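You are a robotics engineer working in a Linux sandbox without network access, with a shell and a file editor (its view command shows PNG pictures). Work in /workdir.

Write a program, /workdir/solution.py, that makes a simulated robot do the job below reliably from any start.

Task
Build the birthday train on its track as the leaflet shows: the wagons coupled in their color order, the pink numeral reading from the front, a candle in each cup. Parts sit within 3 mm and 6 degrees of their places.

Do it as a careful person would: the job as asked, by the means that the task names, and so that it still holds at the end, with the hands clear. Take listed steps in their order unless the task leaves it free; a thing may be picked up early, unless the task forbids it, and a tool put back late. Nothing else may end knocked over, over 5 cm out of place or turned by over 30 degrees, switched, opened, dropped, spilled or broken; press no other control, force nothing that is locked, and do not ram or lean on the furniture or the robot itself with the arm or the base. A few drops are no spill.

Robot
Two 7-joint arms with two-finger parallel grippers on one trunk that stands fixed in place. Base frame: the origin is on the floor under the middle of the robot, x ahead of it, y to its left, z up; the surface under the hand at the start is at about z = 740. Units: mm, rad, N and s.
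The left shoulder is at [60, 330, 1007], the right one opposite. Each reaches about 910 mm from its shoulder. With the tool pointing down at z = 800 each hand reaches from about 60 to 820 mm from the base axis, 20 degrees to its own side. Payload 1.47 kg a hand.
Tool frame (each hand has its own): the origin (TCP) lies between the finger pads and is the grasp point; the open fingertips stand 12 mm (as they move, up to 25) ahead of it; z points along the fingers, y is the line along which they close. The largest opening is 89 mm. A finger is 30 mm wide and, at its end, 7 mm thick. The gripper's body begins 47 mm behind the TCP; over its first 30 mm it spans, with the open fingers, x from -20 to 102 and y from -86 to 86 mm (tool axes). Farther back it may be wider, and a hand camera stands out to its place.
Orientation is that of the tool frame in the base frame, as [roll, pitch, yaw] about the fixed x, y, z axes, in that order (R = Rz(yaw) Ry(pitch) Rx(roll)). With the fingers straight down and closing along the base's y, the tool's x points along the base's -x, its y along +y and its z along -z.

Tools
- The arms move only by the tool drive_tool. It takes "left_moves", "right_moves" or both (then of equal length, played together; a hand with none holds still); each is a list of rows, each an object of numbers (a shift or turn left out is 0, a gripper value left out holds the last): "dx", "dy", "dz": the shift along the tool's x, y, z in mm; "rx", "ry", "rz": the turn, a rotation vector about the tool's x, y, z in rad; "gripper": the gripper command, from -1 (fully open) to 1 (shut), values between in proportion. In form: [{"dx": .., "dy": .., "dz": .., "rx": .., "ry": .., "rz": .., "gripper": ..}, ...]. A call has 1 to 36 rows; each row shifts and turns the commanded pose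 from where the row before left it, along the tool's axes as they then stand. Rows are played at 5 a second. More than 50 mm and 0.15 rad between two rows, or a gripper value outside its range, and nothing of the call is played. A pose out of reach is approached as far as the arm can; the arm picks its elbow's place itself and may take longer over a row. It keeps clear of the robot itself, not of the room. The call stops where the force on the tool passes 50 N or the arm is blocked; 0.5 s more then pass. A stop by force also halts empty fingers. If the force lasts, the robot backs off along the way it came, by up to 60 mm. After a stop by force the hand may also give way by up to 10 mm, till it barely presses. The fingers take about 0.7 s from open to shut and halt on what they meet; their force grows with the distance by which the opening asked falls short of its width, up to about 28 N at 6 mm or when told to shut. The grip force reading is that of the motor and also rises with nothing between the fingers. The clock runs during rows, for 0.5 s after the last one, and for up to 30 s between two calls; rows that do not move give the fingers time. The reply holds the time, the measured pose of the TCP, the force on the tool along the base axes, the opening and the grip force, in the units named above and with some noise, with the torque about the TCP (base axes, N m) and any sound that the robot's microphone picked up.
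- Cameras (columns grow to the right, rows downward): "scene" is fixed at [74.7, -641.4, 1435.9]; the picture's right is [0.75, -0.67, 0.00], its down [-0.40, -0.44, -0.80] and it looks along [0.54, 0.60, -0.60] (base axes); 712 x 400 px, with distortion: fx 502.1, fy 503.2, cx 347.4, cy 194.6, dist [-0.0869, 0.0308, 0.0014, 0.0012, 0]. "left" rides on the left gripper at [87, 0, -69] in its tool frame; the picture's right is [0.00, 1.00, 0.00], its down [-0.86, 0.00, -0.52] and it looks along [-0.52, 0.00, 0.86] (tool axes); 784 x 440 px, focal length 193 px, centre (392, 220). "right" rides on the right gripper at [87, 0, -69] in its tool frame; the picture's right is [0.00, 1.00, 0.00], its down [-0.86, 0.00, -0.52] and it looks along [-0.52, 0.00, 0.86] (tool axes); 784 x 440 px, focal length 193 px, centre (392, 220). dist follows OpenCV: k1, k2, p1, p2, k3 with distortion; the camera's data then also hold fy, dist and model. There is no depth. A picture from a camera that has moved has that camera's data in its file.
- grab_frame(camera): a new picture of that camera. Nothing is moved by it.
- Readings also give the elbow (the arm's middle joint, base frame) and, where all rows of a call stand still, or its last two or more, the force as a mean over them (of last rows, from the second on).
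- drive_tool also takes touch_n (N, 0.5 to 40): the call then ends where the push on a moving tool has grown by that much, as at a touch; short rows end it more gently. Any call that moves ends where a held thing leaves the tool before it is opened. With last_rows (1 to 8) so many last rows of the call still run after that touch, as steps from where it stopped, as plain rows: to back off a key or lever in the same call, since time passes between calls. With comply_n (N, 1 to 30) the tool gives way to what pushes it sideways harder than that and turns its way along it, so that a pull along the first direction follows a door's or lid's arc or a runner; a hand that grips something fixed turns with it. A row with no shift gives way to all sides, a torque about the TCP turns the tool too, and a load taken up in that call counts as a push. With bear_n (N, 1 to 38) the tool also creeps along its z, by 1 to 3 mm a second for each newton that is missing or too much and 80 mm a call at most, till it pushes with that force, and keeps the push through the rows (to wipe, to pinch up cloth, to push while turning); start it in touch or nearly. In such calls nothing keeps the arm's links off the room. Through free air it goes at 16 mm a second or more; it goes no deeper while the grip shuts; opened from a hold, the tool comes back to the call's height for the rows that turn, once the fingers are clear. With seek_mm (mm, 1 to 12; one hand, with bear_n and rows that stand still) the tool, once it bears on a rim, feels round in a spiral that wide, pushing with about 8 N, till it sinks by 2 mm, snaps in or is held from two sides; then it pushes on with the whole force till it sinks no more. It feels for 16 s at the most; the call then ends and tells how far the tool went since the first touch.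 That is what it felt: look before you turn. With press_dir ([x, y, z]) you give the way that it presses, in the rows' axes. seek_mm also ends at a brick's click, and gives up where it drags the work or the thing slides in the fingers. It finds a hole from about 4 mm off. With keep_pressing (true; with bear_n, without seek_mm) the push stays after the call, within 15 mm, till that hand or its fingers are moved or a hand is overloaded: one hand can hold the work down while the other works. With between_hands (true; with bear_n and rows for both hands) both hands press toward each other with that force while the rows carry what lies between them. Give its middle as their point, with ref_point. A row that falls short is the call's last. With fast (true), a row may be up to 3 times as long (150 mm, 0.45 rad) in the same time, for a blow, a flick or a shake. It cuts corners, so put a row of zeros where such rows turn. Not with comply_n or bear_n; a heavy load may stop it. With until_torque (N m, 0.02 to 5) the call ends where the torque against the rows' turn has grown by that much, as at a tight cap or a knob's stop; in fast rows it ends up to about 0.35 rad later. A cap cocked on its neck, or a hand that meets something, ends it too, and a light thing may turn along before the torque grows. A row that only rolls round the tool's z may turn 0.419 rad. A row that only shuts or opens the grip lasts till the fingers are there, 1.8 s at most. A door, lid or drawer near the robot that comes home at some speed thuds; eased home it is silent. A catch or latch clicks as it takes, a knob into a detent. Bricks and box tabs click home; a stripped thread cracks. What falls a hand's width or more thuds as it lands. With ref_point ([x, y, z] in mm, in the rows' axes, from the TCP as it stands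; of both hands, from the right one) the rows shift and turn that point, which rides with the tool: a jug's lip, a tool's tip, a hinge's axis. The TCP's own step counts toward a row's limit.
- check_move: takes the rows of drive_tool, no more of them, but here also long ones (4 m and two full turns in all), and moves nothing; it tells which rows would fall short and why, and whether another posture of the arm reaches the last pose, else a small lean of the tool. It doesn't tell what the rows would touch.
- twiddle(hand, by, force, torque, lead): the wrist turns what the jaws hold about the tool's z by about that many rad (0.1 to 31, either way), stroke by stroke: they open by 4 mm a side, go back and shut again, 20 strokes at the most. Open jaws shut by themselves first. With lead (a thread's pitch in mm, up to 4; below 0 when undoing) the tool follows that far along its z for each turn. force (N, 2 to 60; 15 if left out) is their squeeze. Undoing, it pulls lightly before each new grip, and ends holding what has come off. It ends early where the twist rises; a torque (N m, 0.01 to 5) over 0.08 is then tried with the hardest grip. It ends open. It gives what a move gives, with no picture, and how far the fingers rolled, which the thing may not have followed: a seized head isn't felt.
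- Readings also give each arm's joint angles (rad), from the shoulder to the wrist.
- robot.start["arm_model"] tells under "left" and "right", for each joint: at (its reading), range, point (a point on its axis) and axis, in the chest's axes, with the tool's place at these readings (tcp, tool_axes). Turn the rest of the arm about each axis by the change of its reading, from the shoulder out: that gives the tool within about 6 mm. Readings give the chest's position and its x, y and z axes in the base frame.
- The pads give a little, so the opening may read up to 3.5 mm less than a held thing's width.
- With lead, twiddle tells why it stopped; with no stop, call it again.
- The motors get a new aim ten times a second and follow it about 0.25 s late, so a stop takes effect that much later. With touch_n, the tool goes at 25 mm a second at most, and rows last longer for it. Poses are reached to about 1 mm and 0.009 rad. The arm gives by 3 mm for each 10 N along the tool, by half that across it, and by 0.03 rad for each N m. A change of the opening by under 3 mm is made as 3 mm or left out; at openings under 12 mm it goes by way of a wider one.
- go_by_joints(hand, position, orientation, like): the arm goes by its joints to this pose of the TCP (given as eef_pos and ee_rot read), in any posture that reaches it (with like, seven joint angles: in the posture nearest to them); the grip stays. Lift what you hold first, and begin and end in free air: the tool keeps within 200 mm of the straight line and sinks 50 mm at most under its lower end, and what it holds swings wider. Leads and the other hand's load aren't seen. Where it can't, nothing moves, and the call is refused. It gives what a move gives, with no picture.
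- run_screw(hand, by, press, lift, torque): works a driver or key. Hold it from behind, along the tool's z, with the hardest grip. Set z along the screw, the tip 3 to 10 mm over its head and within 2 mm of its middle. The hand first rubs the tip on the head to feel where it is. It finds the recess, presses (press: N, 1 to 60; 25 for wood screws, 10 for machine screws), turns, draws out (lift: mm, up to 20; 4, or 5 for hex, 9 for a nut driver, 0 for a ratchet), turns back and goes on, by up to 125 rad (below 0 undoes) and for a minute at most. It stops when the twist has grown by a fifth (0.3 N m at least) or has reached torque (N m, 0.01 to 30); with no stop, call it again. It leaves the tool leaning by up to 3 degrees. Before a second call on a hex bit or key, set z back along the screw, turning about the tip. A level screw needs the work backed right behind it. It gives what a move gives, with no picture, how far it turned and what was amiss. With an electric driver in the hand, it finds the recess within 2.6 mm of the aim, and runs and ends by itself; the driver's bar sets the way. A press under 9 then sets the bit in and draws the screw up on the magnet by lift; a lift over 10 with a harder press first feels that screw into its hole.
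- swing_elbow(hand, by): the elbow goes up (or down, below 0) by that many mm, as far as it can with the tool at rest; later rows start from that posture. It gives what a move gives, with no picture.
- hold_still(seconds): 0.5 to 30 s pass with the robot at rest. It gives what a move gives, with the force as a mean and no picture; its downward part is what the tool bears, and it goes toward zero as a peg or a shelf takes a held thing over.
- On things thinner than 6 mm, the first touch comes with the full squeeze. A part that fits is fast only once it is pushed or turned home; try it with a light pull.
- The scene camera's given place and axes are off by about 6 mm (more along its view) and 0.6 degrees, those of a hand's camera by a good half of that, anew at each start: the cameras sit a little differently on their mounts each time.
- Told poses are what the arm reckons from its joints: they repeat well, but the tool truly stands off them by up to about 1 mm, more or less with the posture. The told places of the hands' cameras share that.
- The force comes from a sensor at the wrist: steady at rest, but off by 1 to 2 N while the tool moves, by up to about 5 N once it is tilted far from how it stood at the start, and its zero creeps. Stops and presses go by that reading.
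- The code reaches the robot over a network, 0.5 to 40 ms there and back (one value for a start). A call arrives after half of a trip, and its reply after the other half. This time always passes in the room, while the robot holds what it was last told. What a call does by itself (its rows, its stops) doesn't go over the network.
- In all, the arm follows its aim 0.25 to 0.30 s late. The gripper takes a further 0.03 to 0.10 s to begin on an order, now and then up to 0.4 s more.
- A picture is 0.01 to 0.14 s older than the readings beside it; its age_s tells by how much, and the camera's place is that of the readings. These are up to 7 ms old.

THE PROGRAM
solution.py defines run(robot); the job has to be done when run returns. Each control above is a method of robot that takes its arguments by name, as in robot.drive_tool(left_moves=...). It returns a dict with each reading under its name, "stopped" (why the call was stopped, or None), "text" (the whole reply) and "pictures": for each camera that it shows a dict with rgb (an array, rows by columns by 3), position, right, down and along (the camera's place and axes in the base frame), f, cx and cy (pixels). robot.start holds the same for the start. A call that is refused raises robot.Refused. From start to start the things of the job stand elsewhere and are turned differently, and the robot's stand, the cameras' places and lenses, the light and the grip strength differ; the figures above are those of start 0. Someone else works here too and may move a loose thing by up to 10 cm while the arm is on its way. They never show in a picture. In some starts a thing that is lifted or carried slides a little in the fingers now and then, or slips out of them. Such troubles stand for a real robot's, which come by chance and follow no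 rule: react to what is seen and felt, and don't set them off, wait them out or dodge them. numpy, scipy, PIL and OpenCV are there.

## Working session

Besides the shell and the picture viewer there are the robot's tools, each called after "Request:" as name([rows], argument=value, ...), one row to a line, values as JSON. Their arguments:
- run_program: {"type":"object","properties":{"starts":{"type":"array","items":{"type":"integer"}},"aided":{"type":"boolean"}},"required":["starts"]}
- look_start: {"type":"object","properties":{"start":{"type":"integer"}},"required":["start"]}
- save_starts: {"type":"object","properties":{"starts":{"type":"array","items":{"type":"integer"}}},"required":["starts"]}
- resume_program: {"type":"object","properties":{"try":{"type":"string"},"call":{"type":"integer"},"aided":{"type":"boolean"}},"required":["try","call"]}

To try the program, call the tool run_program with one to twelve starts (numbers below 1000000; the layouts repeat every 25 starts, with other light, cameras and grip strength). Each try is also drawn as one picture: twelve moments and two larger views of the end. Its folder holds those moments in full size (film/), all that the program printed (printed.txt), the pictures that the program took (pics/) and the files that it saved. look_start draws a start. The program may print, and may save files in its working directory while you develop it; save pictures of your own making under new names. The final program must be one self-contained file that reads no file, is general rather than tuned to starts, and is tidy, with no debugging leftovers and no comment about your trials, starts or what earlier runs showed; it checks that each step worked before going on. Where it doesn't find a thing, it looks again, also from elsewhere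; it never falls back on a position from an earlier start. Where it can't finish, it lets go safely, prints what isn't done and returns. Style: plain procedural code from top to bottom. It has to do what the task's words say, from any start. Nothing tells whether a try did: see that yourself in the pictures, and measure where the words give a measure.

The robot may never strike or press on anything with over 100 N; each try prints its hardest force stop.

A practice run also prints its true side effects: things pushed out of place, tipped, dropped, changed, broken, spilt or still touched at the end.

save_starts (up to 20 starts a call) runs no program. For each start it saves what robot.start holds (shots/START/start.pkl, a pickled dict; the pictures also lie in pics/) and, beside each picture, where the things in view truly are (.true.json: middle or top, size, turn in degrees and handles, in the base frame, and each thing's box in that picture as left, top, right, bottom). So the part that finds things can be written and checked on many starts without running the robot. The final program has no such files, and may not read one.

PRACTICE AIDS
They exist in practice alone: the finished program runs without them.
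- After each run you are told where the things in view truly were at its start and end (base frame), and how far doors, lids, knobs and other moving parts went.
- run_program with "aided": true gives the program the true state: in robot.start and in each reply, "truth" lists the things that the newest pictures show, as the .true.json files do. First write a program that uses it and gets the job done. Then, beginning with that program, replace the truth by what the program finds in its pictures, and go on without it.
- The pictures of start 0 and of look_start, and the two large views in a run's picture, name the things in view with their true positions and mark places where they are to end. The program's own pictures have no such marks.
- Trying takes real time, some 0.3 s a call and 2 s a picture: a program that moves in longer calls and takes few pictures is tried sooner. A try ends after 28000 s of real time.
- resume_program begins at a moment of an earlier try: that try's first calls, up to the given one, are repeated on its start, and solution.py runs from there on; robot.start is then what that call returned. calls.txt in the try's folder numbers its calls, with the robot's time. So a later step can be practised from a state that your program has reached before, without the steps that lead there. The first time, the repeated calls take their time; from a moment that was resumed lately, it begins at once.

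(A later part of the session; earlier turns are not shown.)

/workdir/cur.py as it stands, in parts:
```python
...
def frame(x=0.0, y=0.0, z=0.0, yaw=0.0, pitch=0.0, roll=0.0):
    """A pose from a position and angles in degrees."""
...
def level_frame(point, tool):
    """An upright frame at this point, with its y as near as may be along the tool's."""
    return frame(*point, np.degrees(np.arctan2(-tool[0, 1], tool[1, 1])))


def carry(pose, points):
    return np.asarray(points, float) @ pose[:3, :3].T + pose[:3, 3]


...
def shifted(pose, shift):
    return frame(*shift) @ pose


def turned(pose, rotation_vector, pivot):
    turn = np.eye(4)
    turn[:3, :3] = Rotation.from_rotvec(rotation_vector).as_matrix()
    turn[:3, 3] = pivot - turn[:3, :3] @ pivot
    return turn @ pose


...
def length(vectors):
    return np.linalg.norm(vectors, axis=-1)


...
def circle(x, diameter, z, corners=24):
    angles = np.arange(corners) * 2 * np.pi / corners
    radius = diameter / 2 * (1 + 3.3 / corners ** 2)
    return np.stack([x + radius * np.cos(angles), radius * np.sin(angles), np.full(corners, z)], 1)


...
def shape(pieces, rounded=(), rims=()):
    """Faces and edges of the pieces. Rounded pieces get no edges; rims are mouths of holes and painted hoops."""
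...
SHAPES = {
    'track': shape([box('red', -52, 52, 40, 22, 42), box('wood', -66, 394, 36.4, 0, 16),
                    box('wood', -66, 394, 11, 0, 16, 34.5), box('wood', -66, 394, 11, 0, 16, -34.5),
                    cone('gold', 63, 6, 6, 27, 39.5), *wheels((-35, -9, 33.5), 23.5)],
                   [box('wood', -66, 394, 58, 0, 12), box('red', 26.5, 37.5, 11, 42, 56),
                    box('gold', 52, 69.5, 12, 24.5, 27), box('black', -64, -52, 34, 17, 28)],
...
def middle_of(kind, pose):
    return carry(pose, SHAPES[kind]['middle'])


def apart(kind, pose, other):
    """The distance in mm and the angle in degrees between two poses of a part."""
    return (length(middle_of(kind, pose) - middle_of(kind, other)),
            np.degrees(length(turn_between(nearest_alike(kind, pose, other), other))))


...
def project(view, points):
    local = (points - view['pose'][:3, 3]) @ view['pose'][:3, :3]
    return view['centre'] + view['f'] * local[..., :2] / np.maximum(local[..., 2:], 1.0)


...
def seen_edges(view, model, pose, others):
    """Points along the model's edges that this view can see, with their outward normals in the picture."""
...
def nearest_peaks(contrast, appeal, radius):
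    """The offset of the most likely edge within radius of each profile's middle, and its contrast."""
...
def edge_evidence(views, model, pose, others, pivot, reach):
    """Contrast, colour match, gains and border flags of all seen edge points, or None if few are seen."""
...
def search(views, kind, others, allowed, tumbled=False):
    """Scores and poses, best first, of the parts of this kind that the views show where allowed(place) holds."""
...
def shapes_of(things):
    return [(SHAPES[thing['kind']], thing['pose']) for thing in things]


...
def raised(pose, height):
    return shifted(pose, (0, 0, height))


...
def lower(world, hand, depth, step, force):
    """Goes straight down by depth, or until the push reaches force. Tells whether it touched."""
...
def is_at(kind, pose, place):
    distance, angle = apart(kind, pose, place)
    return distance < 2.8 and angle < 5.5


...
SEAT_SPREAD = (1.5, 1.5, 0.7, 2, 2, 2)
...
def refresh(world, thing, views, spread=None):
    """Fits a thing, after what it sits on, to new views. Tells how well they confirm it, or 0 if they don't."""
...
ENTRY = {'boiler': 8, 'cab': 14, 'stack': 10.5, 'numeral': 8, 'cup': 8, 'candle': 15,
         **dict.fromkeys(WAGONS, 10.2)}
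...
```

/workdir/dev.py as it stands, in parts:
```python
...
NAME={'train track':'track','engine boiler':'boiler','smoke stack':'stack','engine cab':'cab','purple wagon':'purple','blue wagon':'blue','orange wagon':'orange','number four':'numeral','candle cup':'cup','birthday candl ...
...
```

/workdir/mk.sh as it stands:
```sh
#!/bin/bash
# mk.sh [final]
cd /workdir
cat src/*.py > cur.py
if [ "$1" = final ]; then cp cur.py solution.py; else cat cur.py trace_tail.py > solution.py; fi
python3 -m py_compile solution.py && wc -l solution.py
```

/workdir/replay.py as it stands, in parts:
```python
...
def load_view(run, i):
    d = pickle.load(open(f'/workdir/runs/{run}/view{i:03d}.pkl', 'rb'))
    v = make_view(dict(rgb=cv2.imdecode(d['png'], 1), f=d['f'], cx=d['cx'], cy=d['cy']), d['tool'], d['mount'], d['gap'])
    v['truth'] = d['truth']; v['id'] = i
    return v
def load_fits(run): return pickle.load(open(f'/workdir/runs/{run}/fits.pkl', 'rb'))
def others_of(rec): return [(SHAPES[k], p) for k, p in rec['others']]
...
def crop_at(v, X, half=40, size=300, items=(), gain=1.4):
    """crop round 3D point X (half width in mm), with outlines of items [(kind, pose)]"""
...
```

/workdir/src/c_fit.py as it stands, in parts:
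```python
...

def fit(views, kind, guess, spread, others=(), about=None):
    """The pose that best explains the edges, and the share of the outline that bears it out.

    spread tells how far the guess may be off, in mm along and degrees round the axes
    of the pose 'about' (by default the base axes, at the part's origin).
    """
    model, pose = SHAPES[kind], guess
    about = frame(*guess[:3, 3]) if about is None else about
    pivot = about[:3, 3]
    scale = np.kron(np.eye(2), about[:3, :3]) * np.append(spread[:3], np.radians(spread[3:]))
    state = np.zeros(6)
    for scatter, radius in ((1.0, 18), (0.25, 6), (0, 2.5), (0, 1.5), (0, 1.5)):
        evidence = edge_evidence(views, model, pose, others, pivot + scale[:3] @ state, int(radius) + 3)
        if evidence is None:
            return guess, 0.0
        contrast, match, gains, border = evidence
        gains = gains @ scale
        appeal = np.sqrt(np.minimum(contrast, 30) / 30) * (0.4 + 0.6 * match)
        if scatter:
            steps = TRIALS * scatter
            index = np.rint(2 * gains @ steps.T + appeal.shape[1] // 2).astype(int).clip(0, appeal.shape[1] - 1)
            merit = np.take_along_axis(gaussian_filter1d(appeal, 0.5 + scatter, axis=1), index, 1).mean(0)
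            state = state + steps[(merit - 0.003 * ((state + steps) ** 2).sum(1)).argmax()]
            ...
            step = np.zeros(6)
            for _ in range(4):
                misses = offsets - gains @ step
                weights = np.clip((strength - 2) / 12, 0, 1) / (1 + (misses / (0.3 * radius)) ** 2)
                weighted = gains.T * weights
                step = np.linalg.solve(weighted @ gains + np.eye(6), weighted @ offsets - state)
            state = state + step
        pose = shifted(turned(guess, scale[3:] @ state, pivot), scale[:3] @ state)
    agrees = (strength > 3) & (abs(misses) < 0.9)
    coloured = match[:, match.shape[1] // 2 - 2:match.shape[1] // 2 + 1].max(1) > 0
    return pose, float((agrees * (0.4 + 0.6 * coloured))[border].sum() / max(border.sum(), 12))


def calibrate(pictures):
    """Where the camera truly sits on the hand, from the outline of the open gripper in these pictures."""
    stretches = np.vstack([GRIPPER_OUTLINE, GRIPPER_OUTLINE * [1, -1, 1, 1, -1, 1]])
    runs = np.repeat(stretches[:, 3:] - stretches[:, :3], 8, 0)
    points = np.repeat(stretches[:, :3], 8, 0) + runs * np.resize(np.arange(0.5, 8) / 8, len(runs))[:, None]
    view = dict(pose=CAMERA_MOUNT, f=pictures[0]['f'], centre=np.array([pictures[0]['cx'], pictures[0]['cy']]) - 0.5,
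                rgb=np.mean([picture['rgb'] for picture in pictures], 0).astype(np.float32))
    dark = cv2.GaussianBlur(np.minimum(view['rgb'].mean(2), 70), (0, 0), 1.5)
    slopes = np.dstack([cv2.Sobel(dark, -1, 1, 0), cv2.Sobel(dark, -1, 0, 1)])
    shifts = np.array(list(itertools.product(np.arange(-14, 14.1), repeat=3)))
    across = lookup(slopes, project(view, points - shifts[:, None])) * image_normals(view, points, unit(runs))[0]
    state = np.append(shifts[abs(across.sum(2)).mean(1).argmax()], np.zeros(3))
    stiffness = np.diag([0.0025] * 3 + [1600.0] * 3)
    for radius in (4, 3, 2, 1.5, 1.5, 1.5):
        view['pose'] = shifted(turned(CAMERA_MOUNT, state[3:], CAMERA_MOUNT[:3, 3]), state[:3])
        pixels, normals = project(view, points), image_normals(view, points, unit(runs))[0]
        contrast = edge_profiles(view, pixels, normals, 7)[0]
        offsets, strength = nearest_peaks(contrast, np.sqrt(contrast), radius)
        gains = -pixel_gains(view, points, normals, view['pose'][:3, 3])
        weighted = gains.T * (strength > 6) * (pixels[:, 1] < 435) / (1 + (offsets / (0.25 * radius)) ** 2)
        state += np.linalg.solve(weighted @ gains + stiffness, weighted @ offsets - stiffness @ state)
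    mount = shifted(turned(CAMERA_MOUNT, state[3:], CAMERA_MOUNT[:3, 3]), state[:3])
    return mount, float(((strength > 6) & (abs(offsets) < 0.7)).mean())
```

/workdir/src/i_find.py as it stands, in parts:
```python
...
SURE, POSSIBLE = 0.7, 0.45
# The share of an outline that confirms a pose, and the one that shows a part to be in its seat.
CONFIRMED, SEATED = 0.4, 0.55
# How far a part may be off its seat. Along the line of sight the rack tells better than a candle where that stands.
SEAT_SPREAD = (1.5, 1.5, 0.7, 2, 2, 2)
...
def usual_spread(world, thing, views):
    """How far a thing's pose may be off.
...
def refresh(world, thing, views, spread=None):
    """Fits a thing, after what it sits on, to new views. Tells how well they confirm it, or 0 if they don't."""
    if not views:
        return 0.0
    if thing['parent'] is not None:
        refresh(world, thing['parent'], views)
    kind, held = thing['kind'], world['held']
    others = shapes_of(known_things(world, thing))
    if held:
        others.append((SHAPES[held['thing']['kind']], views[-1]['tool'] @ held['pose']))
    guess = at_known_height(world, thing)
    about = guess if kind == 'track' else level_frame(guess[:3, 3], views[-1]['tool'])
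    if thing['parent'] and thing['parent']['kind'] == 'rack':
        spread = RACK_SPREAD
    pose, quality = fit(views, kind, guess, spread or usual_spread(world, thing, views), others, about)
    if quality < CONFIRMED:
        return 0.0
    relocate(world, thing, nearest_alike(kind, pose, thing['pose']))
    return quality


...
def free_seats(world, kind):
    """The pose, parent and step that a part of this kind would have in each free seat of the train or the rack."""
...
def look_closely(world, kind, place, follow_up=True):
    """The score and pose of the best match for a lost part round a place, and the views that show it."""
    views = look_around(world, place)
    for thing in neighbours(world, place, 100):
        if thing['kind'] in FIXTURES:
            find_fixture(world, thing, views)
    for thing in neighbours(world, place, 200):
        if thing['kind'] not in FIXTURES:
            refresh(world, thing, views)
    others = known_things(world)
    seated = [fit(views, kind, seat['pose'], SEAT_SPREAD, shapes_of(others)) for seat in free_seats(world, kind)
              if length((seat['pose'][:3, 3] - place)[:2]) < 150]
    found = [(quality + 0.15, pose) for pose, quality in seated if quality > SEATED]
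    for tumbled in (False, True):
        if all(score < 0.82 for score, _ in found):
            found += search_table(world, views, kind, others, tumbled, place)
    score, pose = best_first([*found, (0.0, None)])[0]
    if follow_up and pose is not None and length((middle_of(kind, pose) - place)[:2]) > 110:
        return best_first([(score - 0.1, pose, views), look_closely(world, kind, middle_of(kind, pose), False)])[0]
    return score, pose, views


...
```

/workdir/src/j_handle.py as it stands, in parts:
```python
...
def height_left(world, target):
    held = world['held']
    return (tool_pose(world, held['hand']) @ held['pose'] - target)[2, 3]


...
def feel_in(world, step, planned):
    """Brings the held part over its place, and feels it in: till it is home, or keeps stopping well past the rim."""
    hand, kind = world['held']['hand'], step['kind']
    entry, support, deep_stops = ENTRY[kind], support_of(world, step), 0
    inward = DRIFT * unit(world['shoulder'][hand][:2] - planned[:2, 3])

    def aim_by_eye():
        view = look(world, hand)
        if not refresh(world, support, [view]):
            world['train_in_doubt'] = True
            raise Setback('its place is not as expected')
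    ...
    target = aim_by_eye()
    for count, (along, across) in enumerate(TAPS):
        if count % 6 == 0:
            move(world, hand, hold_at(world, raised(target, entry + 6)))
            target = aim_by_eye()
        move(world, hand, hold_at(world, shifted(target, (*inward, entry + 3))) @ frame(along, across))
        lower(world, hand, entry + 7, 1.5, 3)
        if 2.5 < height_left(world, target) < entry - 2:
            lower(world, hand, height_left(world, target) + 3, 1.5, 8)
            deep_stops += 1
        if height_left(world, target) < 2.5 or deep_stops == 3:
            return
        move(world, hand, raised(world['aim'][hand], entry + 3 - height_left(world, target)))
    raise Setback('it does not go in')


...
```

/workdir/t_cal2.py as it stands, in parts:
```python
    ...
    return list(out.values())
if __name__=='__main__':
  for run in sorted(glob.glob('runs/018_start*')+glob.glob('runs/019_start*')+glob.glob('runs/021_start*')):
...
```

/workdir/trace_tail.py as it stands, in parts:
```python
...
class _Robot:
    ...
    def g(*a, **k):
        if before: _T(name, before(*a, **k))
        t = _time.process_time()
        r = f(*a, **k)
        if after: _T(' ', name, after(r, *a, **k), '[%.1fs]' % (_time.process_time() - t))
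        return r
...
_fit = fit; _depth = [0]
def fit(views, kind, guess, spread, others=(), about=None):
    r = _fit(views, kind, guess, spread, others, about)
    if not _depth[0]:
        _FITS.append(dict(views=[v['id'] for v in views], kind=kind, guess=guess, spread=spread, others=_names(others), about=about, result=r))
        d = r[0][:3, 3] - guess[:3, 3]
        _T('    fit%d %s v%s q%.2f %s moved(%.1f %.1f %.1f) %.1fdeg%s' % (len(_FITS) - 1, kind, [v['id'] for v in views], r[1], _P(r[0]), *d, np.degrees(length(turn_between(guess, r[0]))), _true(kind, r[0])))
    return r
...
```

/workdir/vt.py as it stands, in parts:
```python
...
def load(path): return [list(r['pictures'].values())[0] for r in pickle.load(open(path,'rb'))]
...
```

View /workdir/view/b87.png

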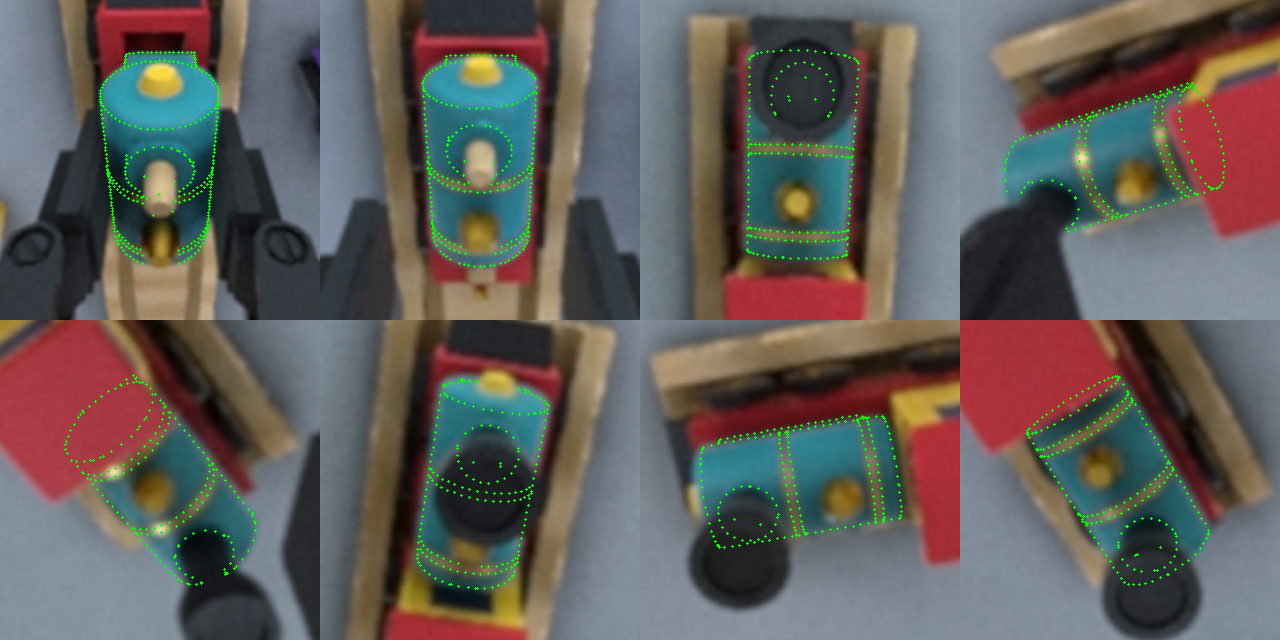

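```bash
cd /workdir && cat > t_qual.py <<'EOF'
from replay import *
def marks(v,kind,pose,others,half=45,size=420):
    model=SHAPES[kind]; X=middle_of(kind,pose)
    im=crop_at(v,X,half,size,gain=1.3)
    c = project(v, X); depth = (X - v['pose'][:3, 3]) @ v['pose'][:3, 2]
    s = size / (2 * half * v['f'] / depth)
    pts,nor,col,border=seen_edges(v,model,pose,others)
    contrast,match,gains,border=edge_evidence([v],model,pose,others,X,4)
    appeal = np.sqrt(np.minimum(contrast, 30) / 30) * (0.4 + 0.6 * match)
    off,st=nearest_peaks(contrast,appeal,1.5)
    ok=(st>3)&(abs(off)<0.9); coloured = match[:, match.shape[1] // 2 - 2:match.shape[1] // 2 + 1].max(1) > 0
    for q,b,o,k in zip((project(v,pts)-c)*s+size/2,border,ok,coloured):
        if b: cv2.circle(im,tuple(np.rint(q).astype(int)),2,(0,255,0) if o and k else (0,255,255) if o else (0,0,255),-1)
    return im
if __name__=='__main__':
    run='025_start87'; F=load_fits(run); ims=[]
    for n in (28,359,411):
        f=F[n]
        for i in f['views']: ims.append(marks(load_view(run,i),'boiler',f['result'][0],others_of(f)))
    cv2.imwrite('/workdir/view/b87q.png',np.vstack([np.hstack(ims[:3]),np.hstack(ims[3:6])]))
EOF
OMP_NUM_THREADS=1 python3 t_qual.py; cat > seatq.py <<'EOF'
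import sys,glob,pickle,collections,numpy as np
S=collections.defaultdict(list)
for run in sum((glob.glob(f'/workdir/runs/{n}_start*') for n in sys.argv[1].split(',')),[]):
    for f in pickle.load(open(run+'/fits.pkl','rb')):
        if 'guess' in f and tuple(f['spread'])==(1.5,1.5,0.7,2,2,2) and f['about'] is not None: S[f['kind'],len(f['views'])>1].append(f['result'][1])
for k in sorted(S): print(k,len(S[k]),'lowest',np.sort(S[k])[:5].round(2),'median %.2f'%np.median(S[k]))
EOF
python3 seatq.py 019,022,025
```

```text
('blue', False) 36 lowest [0.78 0.8  0.83 0.86 0.88] median 0.90
('blue', True) 47 lowest [0.68 0.71 0.73 0.74 0.75] median 0.81
('boiler', False) 36 lowest [0.48 0.51 0.57 0.64 0.65] median 0.76
('boiler', True) 47 lowest [0.55 0.58 0.6  0.6  0.6 ] median 0.77
('cab', False) 36 lowest [0.64 0.67 0.67 0.67 0.7 ] median 0.81
('cab', True) 47 lowest [0.67 0.68 0.69 0.69 0.7 ] median 0.82
('candle', False) 144 lowest [0.87 0.91 0.91 0.91 0.93] median 1.00
('candle', True) 188 lowest [0.8  0.82 0.86 0.86 0.87] median 1.00
('cup', False) 144 lowest [0.44 0.61 0.64 0.65 0.65] median 0.76
('cup', True) 188 lowest [0.55 0.56 0.56 0.56 0.57] median 0.76
('numeral', False) 36 lowest [0.73 0.75 0.79 0.81 0.82] median 0.90
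('numeral', True) 47 lowest [0.84 0.88 0.88 0.89 0.89] median 0.93
('orange', False) 36 lowest [0.75 0.83 0.84 0.85 0.85] median 0.91
('orange', True) 47 lowest [0.66 0.68 0.71 0.71 0.71] median 0.83
('purple', False) 36 lowest [0.83 0.84 0.84 0.85 0.85] median 0.91
('purple', True) 47 lowest [0.73 0.73 0.75 0.75 0.75] median 0.84
('stack', False) 36 lowest [0.78 0.8  0.84 0.85 0.86] median 0.94
('stack', True) 46 lowest [0.84 0.85 0.86 0.87 0.89] median 0.94
```

View /workdir/view/b87q.png

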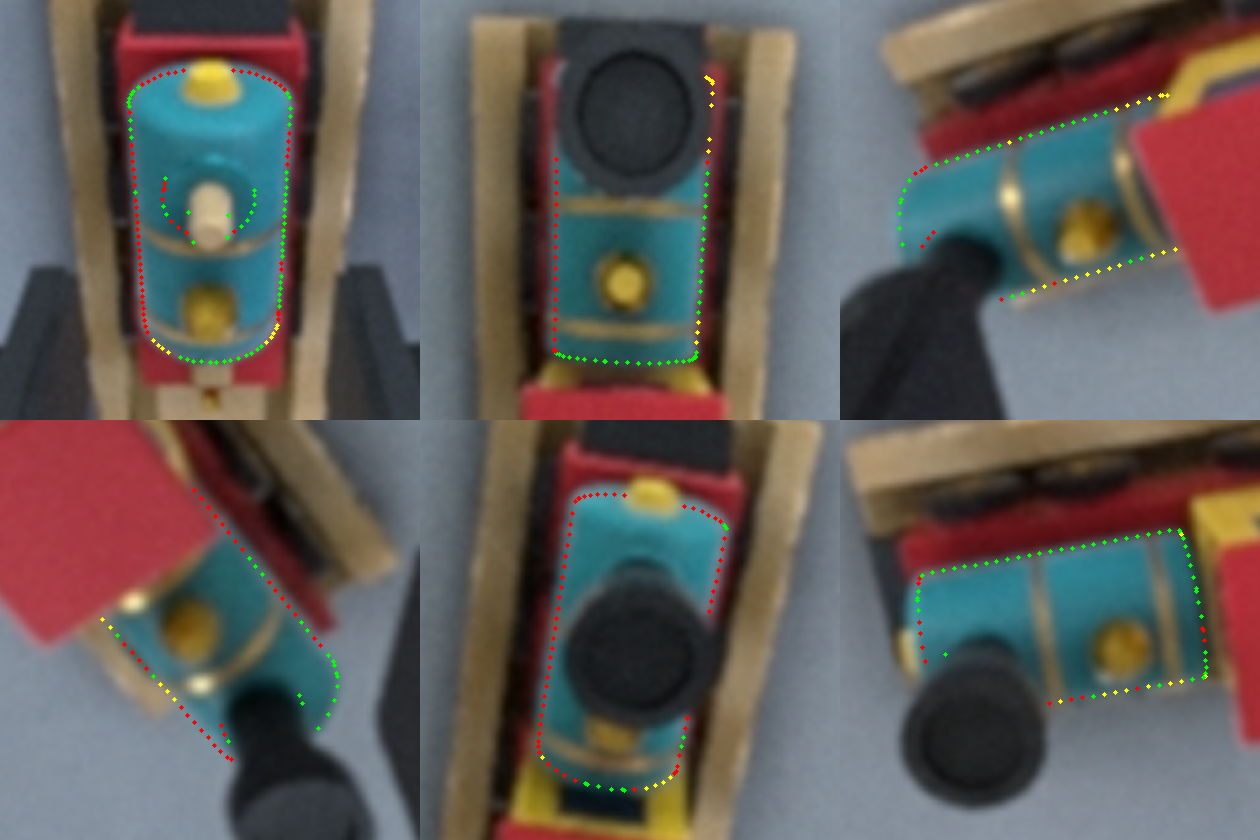

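```bash
cd /workdir && cat > t_tol.py <<'EOF'
"""Seat check: right parts vs empty seats vs offset guesses; stores per-point evidence."""
from replay import *
import inspect as _i, collections
src=open('/workdir/src/c_fit.py').read(); a=src.index('def fit('); b=src.index('def calibrate')
code=src[a:b].replace('def fit(','def fit2(').replace("    return pose, float((agrees","    return pose, (strength[border],misses[border],coloured[border],match[border].astype(np.uint8))\n    return pose, float((agrees").replace('return guess, 0.0','return guess, None')
exec(code,cur.__dict__); fit2=cur.fit2
rng=np.random.default_rng(int(sys.argv[2])); out=[]
runs=sorted(sum((glob.glob(f'/workdir/runs/{n}_start*') for n in sys.argv[1].split(',')),[]))[int(sys.argv[2])::2]
for run in runs:
    run=run.split('/')[-1]; F=load_fits(run); V={}
    def view(i):
        if i not in V: V[i]=load_view(run,i)
        return V[i]
    S=[f for f in F if 'guess' in f and tuple(f['spread'])==(1.5,1.5,0.7,2,2,2) and f['about'] is not None]
    for n,f in enumerate(S):
        k=f['kind']
        if k=='candle' and rng.random()<0.7: continue
        vs=[view(i) for i in f['views']]; oth=others_of(f); g=f['guess']
        def trial(tag,vs,g,oth):
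            p,e=fit2(vs,k,g,SEAT_SPREAD,oth,level_frame(g[:3,3],vs[-1]['tool']))
            out.append((run,k,len(vs),tag,is_at(k,p,g),e))
        trial('right',vs,g,oth)
        trial('high',vs,raised(g,-ENTRY[k]*0.9 if k!='candle' else -8),oth)
        a=rng.random()*6.28; trial('tilt',vs,turned(raised(g,-3),np.radians(14)*np.array([np.cos(a),np.sin(a),0]),g[:3,3]),oth)
        if len(vs)==1 and n and len(S[n-1]['views'])==1 and length((S[n-1]['guess']-g)[:3,3])<110:
            if k not in('candle',) or S[n-1]['kind']=='candle':
                o=[(SHAPES[kk],p) for kk,p in S[n-1]['others']]+[(SHAPES[S[n-1]['kind']],S[n-1]['result'][0])]
                trial('empty',[view(S[n-1]['views'][0])],g,o)
pickle.dump(out,open(f'/tmp/tol{sys.argv[2]}.pkl','wb'))
EOF
export OMP_NUM_THREADS=1; (python3 t_tol.py 019,022,025 0 > /tmp/t0.log 2>&1 &); time python3 t_tol.py 019,022,025 1; sleep 20; cat /tmp/t0.log; ls -la /tmp/tol*.pkl
```

```text
-rw-r--r-- 1 agent agent 8775022 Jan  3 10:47 /tmp/tol0.pkl
-rw-r--r-- 1 agent agent 8491077 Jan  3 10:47 /tmp/tol1.pkl
real	1m20.679s
user	1m17.992s
sys	0m1.975s
```

```bash
cd /workdir && cat > t_tol2.py <<'EOF'
import pickle,numpy as np,collections
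D=pickle.load(open('/tmp/tol0.pkl','rb'))+pickle.load(open('/tmp/tol1.pkl','rb'))
def q(e,tol,w=0.4,inner=0):
    if e is None: return 0
    s,m,c,M=e; mid=M.shape[1]//2
    c=M[:,mid-2-inner:mid+1].max(1)>0
    return (((s>3)&(abs(m)<tol))*(w+(1-w)*c)).sum()/max(len(s),12)
for name,fn in dict(t09=lambda e:q(e,.9),t13=lambda e:q(e,1.3),t16=lambda e:q(e,1.6),t13in=lambda e:q(e,1.3,0.4,2)).items():
    print(name)
    S=collections.defaultdict(list)
    for run,k,n,tag,at,e in D: S['wagon' if k in('purple','blue','orange') else k,n>1,tag].append(fn(e)*at)
    for k,n in sorted({x[:2] for x in S}):
        print('  %-8s %d'%(k,n),'right',np.sort(S[k,n,'right'])[:3].round(2),*[f"{t}({len(S[k,n,t])}) {np.sort(S[k,n,t])[::-1][[0,len(S[k,n,t])//10]].round(2)}" for t in('high','tilt','empty') if S[k,n,t]])
EOF
python3 t_tol2.py
```

```text
t09
  boiler   0 right [0.48 0.51 0.57] high(36) [0.72 0.61] tilt(36) [0.46 0.  ]
  boiler   1 right [0.55 0.58 0.6 ] high(47) [0.67 0.62] tilt(47) [0.52 0.  ]
  cab      0 right [0.64 0.67 0.67] high(36) [0.46 0.42] tilt(36) [0.67 0.61] empty(36) [0.28 0.25]
  cab      1 right [0.67 0.68 0.69] high(47) [0.49 0.41] tilt(47) [0.5  0.46]
  candle   0 right [0.91 0.91 0.93] high(51) [1. 1.] tilt(51) [0.83 0.61] empty(38) [0.31 0.29]
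  candle   1 right [0.89 0.91 0.94] high(53) [1. 1.] tilt(53) [0.59 0.  ]
  cup      0 right [0.44 0.61 0.64] high(144) [0.52 0.  ] tilt(144) [0.8  0.63] empty(144) [0.53 0.34]
  cup      1 right [0.55 0.56 0.56] high(188) [0.82 0.69] tilt(188) [0.79 0.66]
  numeral  0 right [0.73 0.75 0.79] high(36) [0.97 0.91] tilt(36) [0.71 0.35]
  numeral  1 right [0.84 0.88 0.88] high(47) [0.78 0.65] tilt(47) [0.54 0.43]
  stack    0 right [0.78 0.8  0.84] high(36) [0.86 0.75] tilt(36) [0.89 0.8 ] empty(36) [0.24 0.17]
  stack    1 right [0.84 0.85 0.86] high(46) [0.65 0.57] tilt(46) [0.63 0.5 ]
  wagon    0 right [0.75 0.78 0.8 ] high(108) [0.67 0.53] tilt(108) [0.58 0.49] empty(72) [0.3  0.26]
  wagon    1 right [0.66 0.68 0.68] high(141) [0.65 0.57] tilt(141) [0.66 0.  ]
t13
  boiler   0 right [0.72 0.73 0.73] high(36) [0.83 0.78] tilt(36) [0.57 0.  ]
  boiler   1 right [0.66 0.66 0.67] high(47) [0.8  0.77] tilt(47) [0.64 0.  ]
  cab      0 right [0.76 0.8  0.83] high(36) [0.55 0.48] tilt(36) [0.74 0.69] empty(36) [0.32 0.29]
  cab      1 right [0.81 0.82 0.82] high(47) [0.58 0.52] tilt(47) [0.6  0.55]
  candle   0 right [0.98 0.98 0.98] high(51) [1. 1.] tilt(51) [0.92 0.76] empty(38) [0.37 0.35]
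  candle   1 right [0.98 0.99 0.99] high(53) [1. 1.] tilt(53) [0.66 0.  ]
  cup      0 right [0.64 0.7  0.71] high(144) [0.61 0.  ] tilt(144) [0.97 0.73] empty(144) [0.62 0.46]
  cup      1 right [0.63 0.66 0.66] high(188) [0.9  0.83] tilt(188) [0.93 0.8 ]
  numeral  0 right [0.82 0.88 0.9 ] high(36) [1.   0.98] tilt(36) [0.82 0.48]
  numeral  1 right [0.91 0.93 0.94] high(47) [0.87 0.83] tilt(47) [0.65 0.55]
  stack    0 right [0.88 0.91 0.91] high(36) [0.97 0.92] tilt(36) [1.   0.86] empty(36) [0.27 0.2 ]
  stack    1 right [0.89 0.92 0.95] high(46) [0.82 0.74] tilt(46) [0.78 0.61]
  wagon    0 right [0.84 0.89 0.89] high(108) [0.75 0.64] tilt(108) [0.7  0.63] empty(72) [0.37 0.33]
  wagon    1 right [0.8  0.82 0.82] high(141) [0.78 0.73] tilt(141) [0.81 0.  ]
t16
  boiler   0 right [0.82 0.83 0.85] high(36) [0.89 0.83] tilt(36) [0.62 0.  ]
  boiler   1 right [0.73 0.75 0.76] high(47) [0.85 0.81] tilt(47) [0.71 0.  ]
  cab      0 right [0.89 0.9  0.9 ] high(36) [0.57 0.53] tilt(36) [0.76 0.74] empty(36) [0.37 0.31]
  cab      1 right [0.85 0.86 0.87] high(47) [0.6  0.58] tilt(47) [0.65 0.58]
  candle   0 right [0.98 1.   1.  ] high(51) [1. 1.] tilt(51) [0.95 0.84] empty(38) [0.38 0.37]
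  candle   1 right [0.98 0.99 0.99] high(53) [1. 1.] tilt(53) [0.68 0.  ]
  cup      0 right [0.68 0.72 0.72] high(144) [0.74 0.  ] tilt(144) [1.  0.8] empty(144) [0.67 0.48]
  cup      1 right [0.68 0.69 0.71] high(188) [0.97 0.9 ] tilt(188) [0.95 0.88]
  numeral  0 right [0.88 0.9  0.92] high(36) [1.   0.99] tilt(36) [0.87 0.55]
  numeral  1 right [0.93 0.94 0.95] high(47) [0.93 0.9 ] tilt(47) [0.7  0.61]
  stack    0 right [0.94 0.95 0.96] high(36) [1.   0.95] tilt(36) [1.  0.9] empty(36) [0.28 0.26]
  stack    1 right [0.93 0.95 0.96] high(46) [0.9  0.87] tilt(46) [0.81 0.68]
  wagon    0 right [0.88 0.89 0.9 ] high(108) [0.8  0.71] tilt(108) [0.83 0.68] empty(72) [0.41 0.36]
  wagon    1 right [0.85 0.86 0.86] high(141) [0.85 0.79] tilt(141) [0.86 0.  ]
t13in
  boiler   0 right [0.73 0.73 0.76] high(36) [0.83 0.79] tilt(36) [0.57 0.  ]
  boiler   1 right [0.68 0.68 0.68] high(47) [0.81 0.77] tilt(47) [0.65 0.  ]
  cab      0 right [0.76 0.8  0.85] high(36) [0.56 0.49] tilt(36) [0.74 0.69] empty(36) [0.34 0.29]
  cab      1 right [0.82 0.82 0.82] high(47) [0.61 0.53] tilt(47) [0.61 0.55]
  candle   0 right [0.98 0.98 0.98] high(51) [1. 1.] tilt(51) [0.92 0.76] empty(38) [0.37 0.35]
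  candle   1 right [0.99 0.99 0.99] high(53) [1. 1.] tilt(53) [0.67 0.  ]
  cup      0 right [0.7  0.72 0.73] high(144) [0.61 0.  ] tilt(144) [0.97 0.73] empty(144) [0.62 0.46]
  cup      1 right [0.64 0.66 0.66] high(188) [0.9  0.83] tilt(188) [0.93 0.8 ]
  numeral  0 right [0.82 0.88 0.9 ] high(36) [1.   0.98] tilt(36) [0.82 0.49]
  numeral  1 right [0.91 0.93 0.94] high(47) [0.87 0.83] tilt(47) [0.65 0.56]
  stack    0 right [0.88 0.91 0.91] high(36) [0.97 0.92] tilt(36) [1.   0.89] empty(36) [0.27 0.2 ]
  stack    1 right [0.89 0.92 0.95] high(46) [0.84 0.76] tilt(46) [0.79 0.64]
  wagon    0 right [0.86 0.9  0.9 ] high(108) [0.75 0.65] tilt(108) [0.72 0.63] empty(72) [0.37 0.33]
  wagon    1 right [0.8  0.82 0.82] high(141) [0.79 0.73] tilt(141) [0.81 0.  ]
```

```bash
cd /workdir && cat > t_tol3.py <<'EOF'
"""refresh(): real fits, and first looks with the part elsewhere than believed."""
from replay import *
src=open('/workdir/src/c_fit.py').read(); a=src.index('def fit('); b=src.index('def calibrate')
code=src[a:b].replace('def fit(','def fit2(').replace("    return pose, float((agrees","    return pose, [(((strength>3)&(abs(misses)<t))*(0.4+0.6*coloured))[border].sum()/max(border.sum(),12) for t in (0.9,1.3)]\n    return pose, float((agrees").replace('return guess, 0.0','return guess, [0,0]')
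exec(code,cur.__dict__); fit2=cur.fit2
rng=np.random.default_rng(int(sys.argv[2])); out=[]
runs=sorted(sum((glob.glob(f'/workdir/runs/{n}_start*') for n in sys.argv[1].split(',')),[]))[int(sys.argv[2])::2]
for run in runs:
    run=run.split('/')[-1]; F=load_fits(run); V={}
    def view(i):
        if i not in V: V[i]=load_view(run,i)
        return V[i]
    for n,f in enumerate(F):
        if 'guess' not in f or f['about'] is None or f['spread'][1] in(0.3,0.4): continue
        k=f['kind']; first=tuple(f['spread'][:2])==(3,3)
        if f['result'][1]>0.6 and not first: continue
        vs=[view(i) for i in f['views']]; oth=others_of(f); g=f['guess']
        if f['result'][1]<=0.6:
            p,q=fit2(vs,k,g,f['spread'],oth,f['about'])
            ts=[t for t in vs[-1]['truth'] or [] if NAME.get(t['name'])==k]
            m=carry(p,{'track':(165,0,28),'boiler':(-2.5,0,26.5)}.get(k,SHAPES[k]['middle']))
            err=min([length(m-t['centre']) for t in ts]+[99]) if k!='rack' else 0
            out.append((run,n,k,'real',err,q))
        if first and f['result'][1]>0.6:
            for _ in range(2):
                a=rng.random()*6.28; d=rng.uniform(12,70); p0=f['result'][0]
                g=shifted(p0,(d*np.cos(a),d*np.sin(a),0))@frame(yaw=rng.normal()*10)
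                p,q=fit2(vs,k,g,f['spread'],oth,level_frame(g[:3,3],vs[-1]['tool']))
                out.append((run,n,k,'moved',apart(k,p,p0)[0],q))
pickle.dump(out,open(f'/tmp/tolb{sys.argv[2]}.pkl','wb'))
EOF
export OMP_NUM_THREADS=1; (python3 t_tol3.py 019,022,025 0 > /tmp/t0.log 2>&1 &); python3 t_tol3.py 019,022,025 1; sleep 25; cat /tmp/t0.log; python3 - <<'EOF'
import pickle,numpy as np,collections
D=pickle.load(open('/tmp/tolb0.pkl','rb'))+pickle.load(open('/tmp/tolb1.pkl','rb'))
S=collections.defaultdict(list)
for run,n,k,tag,err,q in D: S['wagon' if k in('purple','blue','orange') else k,tag,err<4.5].append(q)
for k in sorted(S):
    q=np.array(S[k])
    if k[2] and k[1]=='real': print(k,len(q),'lowest t09',np.sort(q[:,0])[:6].round(2),'t13',np.sort(q[:,1])[:6].round(2))
for k in sorted(S):
    q=np.array(S[k])
    if not k[2]: print(k,len(q),'pass t09>.4',(q[:,0]>.4).sum(),'t13>.45',(q[:,1]>.45).sum(),'t13>.5',(q[:,1]>.5).sum(),'max',q.max(0).round(2))
EOF
```

```text
('boiler', 'real', np.True_) 33 lowest t09 [0.45 0.48 0.48 0.5  0.51 0.51] t13 [0.62 0.65 0.65 0.65 0.66 0.66]
('cab', 'real', np.True_) 2 lowest t09 [0.56 0.58] t13 [0.68 0.7 ]
('candle', 'real', np.True_) 4 lowest t09 [0.5  0.5  0.57 0.58] t13 [0.5  0.51 0.59 0.79]
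('cup', 'real', np.True_) 25 lowest t09 [0.4  0.44 0.53 0.55 0.55 0.55] t13 [0.58 0.58 0.59 0.6  0.61 0.63]
('rack', 'real', True) 5 lowest t09 [0.41 0.49 0.5  0.54 0.55] t13 [0.54 0.67 0.67 0.67 0.7 ]
('track', 'real', np.True_) 43 lowest t09 [0.48 0.49 0.5  0.51 0.51 0.52] t13 [0.56 0.57 0.58 0.61 0.61 0.61]
('boiler', 'moved', np.False_) 75 pass t09>.4 5 t13>.45 5 t13>.5 4 max [0.49 0.58]
('boiler', 'real', np.False_) 3 pass t09>.4 1 t13>.45 1 t13>.5 1 max [0.55 0.8 ]
('cab', 'moved', np.False_) 72 pass t09>.4 0 t13>.45 0 t13>.5 0 max [0.36 0.43]
('cab', 'real', np.False_) 3 pass t09>.4 0 t13>.45 0 t13>.5 0 max [0.1  0.11]
('candle', 'moved', np.False_) 2 pass t09>.4 1 t13>.45 1 t13>.5 1 max [0.77 0.8 ]
('cup', 'moved', np.False_) 290 pass t09>.4 8 t13>.45 10 t13>.5 7 max [0.97 0.98]
('cup', 'real', np.False_) 4 pass t09>.4 0 t13>.45 0 t13>.5 0 max [0.19 0.22]
('numeral', 'moved', np.False_) 76 pass t09>.4 5 t13>.45 6 t13>.5 5 max [0.72 0.84]
('stack', 'moved', np.False_) 72 pass t09>.4 3 t13>.45 4 t13>.5 4 max [0.46 0.59]
('wagon', 'moved', np.False_) 226 pass t09>.4 7 t13>.45 10 t13>.5 4 max [0.58 0.67]
('wagon', 'real', np.False_) 3 pass t09>.4 0 t13>.45 0 t13>.5 0 max [0.33 0.4 ]
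```

```bash
cd /workdir && python3 - <<'EOF'
import glob,re,collections
for f in sorted(glob.glob('runs/0[12][0-9]_start*/trace.txt')):
    step=None; seq=[]; L=open(f).read().split('\n'); out=[]
    def flush():
        if any('!' in s for s in seq): print(f.split('/')[1],step,' '.join(seq[:14]),'...' if len(seq)>14 else '')
    for i,l in enumerate(L):
        if '==========' in l: flush(); step=l.split('== ')[-1]; seq=[]
        m=re.search(r'lower (True|False) \((.*)\)',l)
        if m and 'height_left' in L[i+1]: seq.append(L[i+1].split('height_left')[1].split()[0]+('!' if m.group(2).endswith(' 8') else ''))
    flush()
EOF
python3 - <<'EOF'
import glob,re,collections,numpy as np
H=collections.defaultdict(list)
for f in sorted(glob.glob('/workdir/runs/02[25]_start*/trace.txt')+glob.glob('/workdir/runs/019_start*/trace.txt')):
    L=open(f).read().split('\n')
    for i,l in enumerate(L):
        if '==========' in l: step=l.split('== ')[-1].rstrip(' 1234')
        if l.strip().endswith('let_go') and 'height_left' in L[i-1]: H[step].append(float(L[i-1].split('height_left')[1].split()[0]))
for k,v in H.items(): print(k,len(v),'mean %.1f sd %.1f min %.1f max %.1f'%(np.mean(v),np.std(v),min(v),max(v)))
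EOF
```

```text
014_start0 smoke stack 9.5 9.4 9.4 8.2 -1.6! 
015_start0 smoke stack 8.8 8.7 9.6 8.1 -1.4! 
015_start0 numeral 2.8 2.7! 2.8 2.7! 2.4 
015_start0 cup 2 2.5 2.1! 
015_start6 numeral 2.6 2.6! 10.2 2.1 
015_start8 cup 1 3.1 2.4! 
017_start1 smoke stack 8.2 -1.7! 
017_start1 numeral 2.9 2.8! 2.8 2.7! 2.5 2.5! 
017_start10 smoke stack 8.4 8.3! 8.2 8.1! 8.2 8.1! 8.2 8.1! 8.3 8.1! 8.1 8.1! 8.2 8.2! ...
017_start12 smoke stack 8.3 -1.4! 
017_start24 cup 1 3.4 0.5! 
017_start3 cup 3 4.1 3.6! 3.2 0.2! 
018_start11 cab 6.6 1.4! 
018_start11 smoke stack 8.2 -1.0! 
018_start18 candle 2 10.7 10.7! 11.0 10.9! 10.4 10.7! 10.9 10.9! 10.7 10.7! 10.6 10.6! 10.6 10.6! ...
018_start22 smoke stack 8.3 8.6! 8.5 -1.0 
018_start6 cup 2 3.8 3.4! 3.9 3.4! 0.8 
018_start7 smoke stack 8.0 -1.3! 
019_start10 cab 5.2 0.9! 
019_start10 smoke stack 8.3 8.0! 7.1 7.6! 6.8 -1.9! 
019_start33 cab 13.4 5.0 0.7! 
019_start39 cup 3 4.0 4.0! 1.0 
022_start56 smoke stack 8.5 7.5! -1.5 
022_start56 cup 2 2.6 2.6! 2.3 
022_start56 candle 3 18.2 3.3 3.3! 3.4 3.4! 3.5 3.5! 3.4 3.4! 3.4 3.3! 7.4 3.1! 3.3 ...
022_start57 smoke stack 8.3 -1.0! 
022_start59 smoke stack 9.1 8.4 -0.7! 
022_start66 cup 4 4.1 0.7! 
025_start56 cup 2 3.1 0.6! 
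025_start75 cup 2 4.4 0.8! 
025_start87 numeral 11.7 11.6 3.7 3.3! 10.2 10.3 10.1 10.5 3.8 3.5! 10.7 3.7 3.2! 
025_start90 cup 3 4.5 0.9! 
025_start90 cup 4 8.6 4.3 3.8! 3.9 0.6! 
025_start90 candle 4 5.9 0.8! 
boiler 37 mean 0.6 sd 0.4 min 0.0 max 2.2
cab 36 mean 0.4 sd 0.4 min -0.4 max 1.5
smoke stack 36 mean -0.5 sd 0.5 min -1.9 max 0.4
purple wagon 36 mean 0.3 sd 0.4 min -0.5 max 1.2
blue wagon 36 mean -0.1 sd 0.4 min -1.1 max 0.7
orange wagon 36 mean 0.4 sd 0.3 min -0.3 max 0.9
numeral 36 mean 0.4 sd 0.7 min -0.6 max 3.2
cup 144 mean 0.7 sd 0.5 min -0.9 max 2.3
candle 144 mean -0.4 sd 0.9 min -2.9 max 1.9
```

```bash
cd /workdir && python3 - <<'EOF'
def sub(p,a,b):
    s=open(p).read(); assert s.count(a)==1,(p,a,s.count(a)); open(p,'w').write(s.replace(a,b))
sub('src/j_handle.py','''            lower(world, hand, height_left(world, target) + 3, 1.5, 8)
            deep_stops += 1
        if height_left(world, target) < 2.5 or deep_stops == 3:
''','''            lower(world, hand, height_left(world, target) + 3, 1.5, 8)
        deep_stops += height_left(world, target) < entry / 2
        if height_left(world, target) < 2.5 or deep_stops == 4:
''')
sub('src/j_handle.py','''    """Brings the held part over its place, and feels it in: till it is home, or keeps stopping well past the rim."""
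''','''    """Brings the held part over its place, and feels it in.

    A part that keeps stopping deep in its seat is home as well: it has slid a little in the fingers.
    """
''')
sub('src/c_fit.py','def fit(views, kind, guess, spread, others=(), about=None):\n    """The pose that best explains the edges, and the share of the outline that bears it out.\n',
 'def fit(views, kind, guess, spread, others=(), about=None, blur=0.9):\n    """The pose that best explains the edges, and the share of the outline that bears it out within blur pixels.\n')
sub('src/c_fit.py','(abs(misses) < 0.9)','(abs(misses) < blur)')
sub('src/i_find.py','''# The share of an outline that confirms a pose, and the one that shows a part to be in its seat.
CONFIRMED, SEATED = 0.4, 0.55
''','''# The share of an outline that confirms a pose, the one that shows a part to be in its seat, and within how many pixels.
CONFIRMED, SEATED, BLUR = 0.45, 0.55, 1.3
''')
sub('src/i_find.py','usual_spread(world, thing, views), others, about)','usual_spread(world, thing, views), others, about, BLUR)')
sub('src/i_find.py','''    seated = [fit(views, kind, seat['pose'], SEAT_SPREAD, shapes_of(others)) for seat in free_seats(world, kind)
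              if length((seat['pose'][:3, 3] - place)[:2]) < 150]
    found = [(quality + 0.15, pose)''','''    seated = [fit(views, kind, seat['pose'], SEAT_SPREAD, shapes_of(others), blur=BLUR)
              for seat in free_seats(world, kind) if length((seat['pose'][:3, 3] - place)[:2]) < 150]
    found = [(quality + 0.08, pose)''')
sub('trace_tail.py','def fit(views, kind, guess, spread, others=(), about=None):\n    r = _fit(views, kind, guess, spread, others, about)','def fit(views, kind, guess, spread, others=(), about=None, blur=0.9):\n    r = _fit(views, kind, guess, spread, others, about, blur)')
EOF
./mk.sh; awk 'length>120{print FILENAME": "FNR}' src/*.py; python3 - <<'EOF'
import pickle,numpy as np
D=pickle.load(open('/tmp/tolb0.pkl','rb'))+pickle.load(open('/tmp/tolb1.pkl','rb'))
for run,n,k,tag,err,q in D:
    if tag=='real' and (err<4.5 and q[1]<0.6 or err>4.5 and q[1]>0.4): print(run,n,k,round(err,1),np.round(q,2))
EOF
```

```text
1853 solution.py
022_start55 240 candle 0.9 [0.5  0.51]
022_start57 255 track 2.1 [0.51 0.58]
022_start59 63 track 0.5 [0.49 0.56]
025_start76 268 cup 0.8 [0.55 0.58]
019_start22 208 cup 1.4 [0.58 0.59]
019_start3 230 candle 1.4 [0.5 0.5]
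022_start56 41 boiler 4.5 [0.55 0.8 ]
022_start56 359 cup 1.4 [0.57 0.6 ]
022_start56 362 cup 1.4 [0.55 0.58]
022_start58 120 rack 0 [0.41 0.54]
022_start58 250 candle 2.2 [0.57 0.59]
022_start66 57 purple 9.8 [0.33 0.4 ]
025_start77 255 track 0.9 [0.52 0.57]
```

```bash
cd /workdir && cat > /tmp/c.py <<'EOF'
import sys; sys.path.insert(0,'/workdir')
from t_qual import *
ims=[]
for run,n in (('022_start55',240),('019_start3',230),('022_start58',250),('022_start57',255),('022_start59',63),('022_start58',120)):
    f=load_fits(run)[n]; print(run,n,f['kind'],f['views'],f['spread'])
    ims.append(marks(load_view(run,f['views'][-1]),f['kind'],f['result'][0],others_of(f),half=55 if f['kind']=='candle' else 200))
cv2.imwrite('/workdir/view/lowq.png',np.vstack([np.hstack(ims[:3]),np.hstack(ims[3:6])]))
EOF
OMP_NUM_THREADS=1 python3 /tmp/c.py
```

```text
022_start55 240 candle [78] (0.05, 1.2, 0.05, 0.05, 0.05, 0.05)
019_start3 230 candle [74] (0.05, 1.2, 0.05, 0.05, 0.05, 0.05)
022_start58 250 candle [82] (0.05, 1.2, 0.05, 0.05, 0.05, 0.05)
022_start57 255 track [80] (0.02, 2.0, 0.7, 0.05, 0.05, 0.4)
022_start59 63 track [26] (0.02, 2.0, 0.7, 0.05, 0.05, 0.4)
022_start58 120 rack [44, 45, 46] (2.0, 2.0, 0.7, 0.05, 0.05, 1.2)
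```

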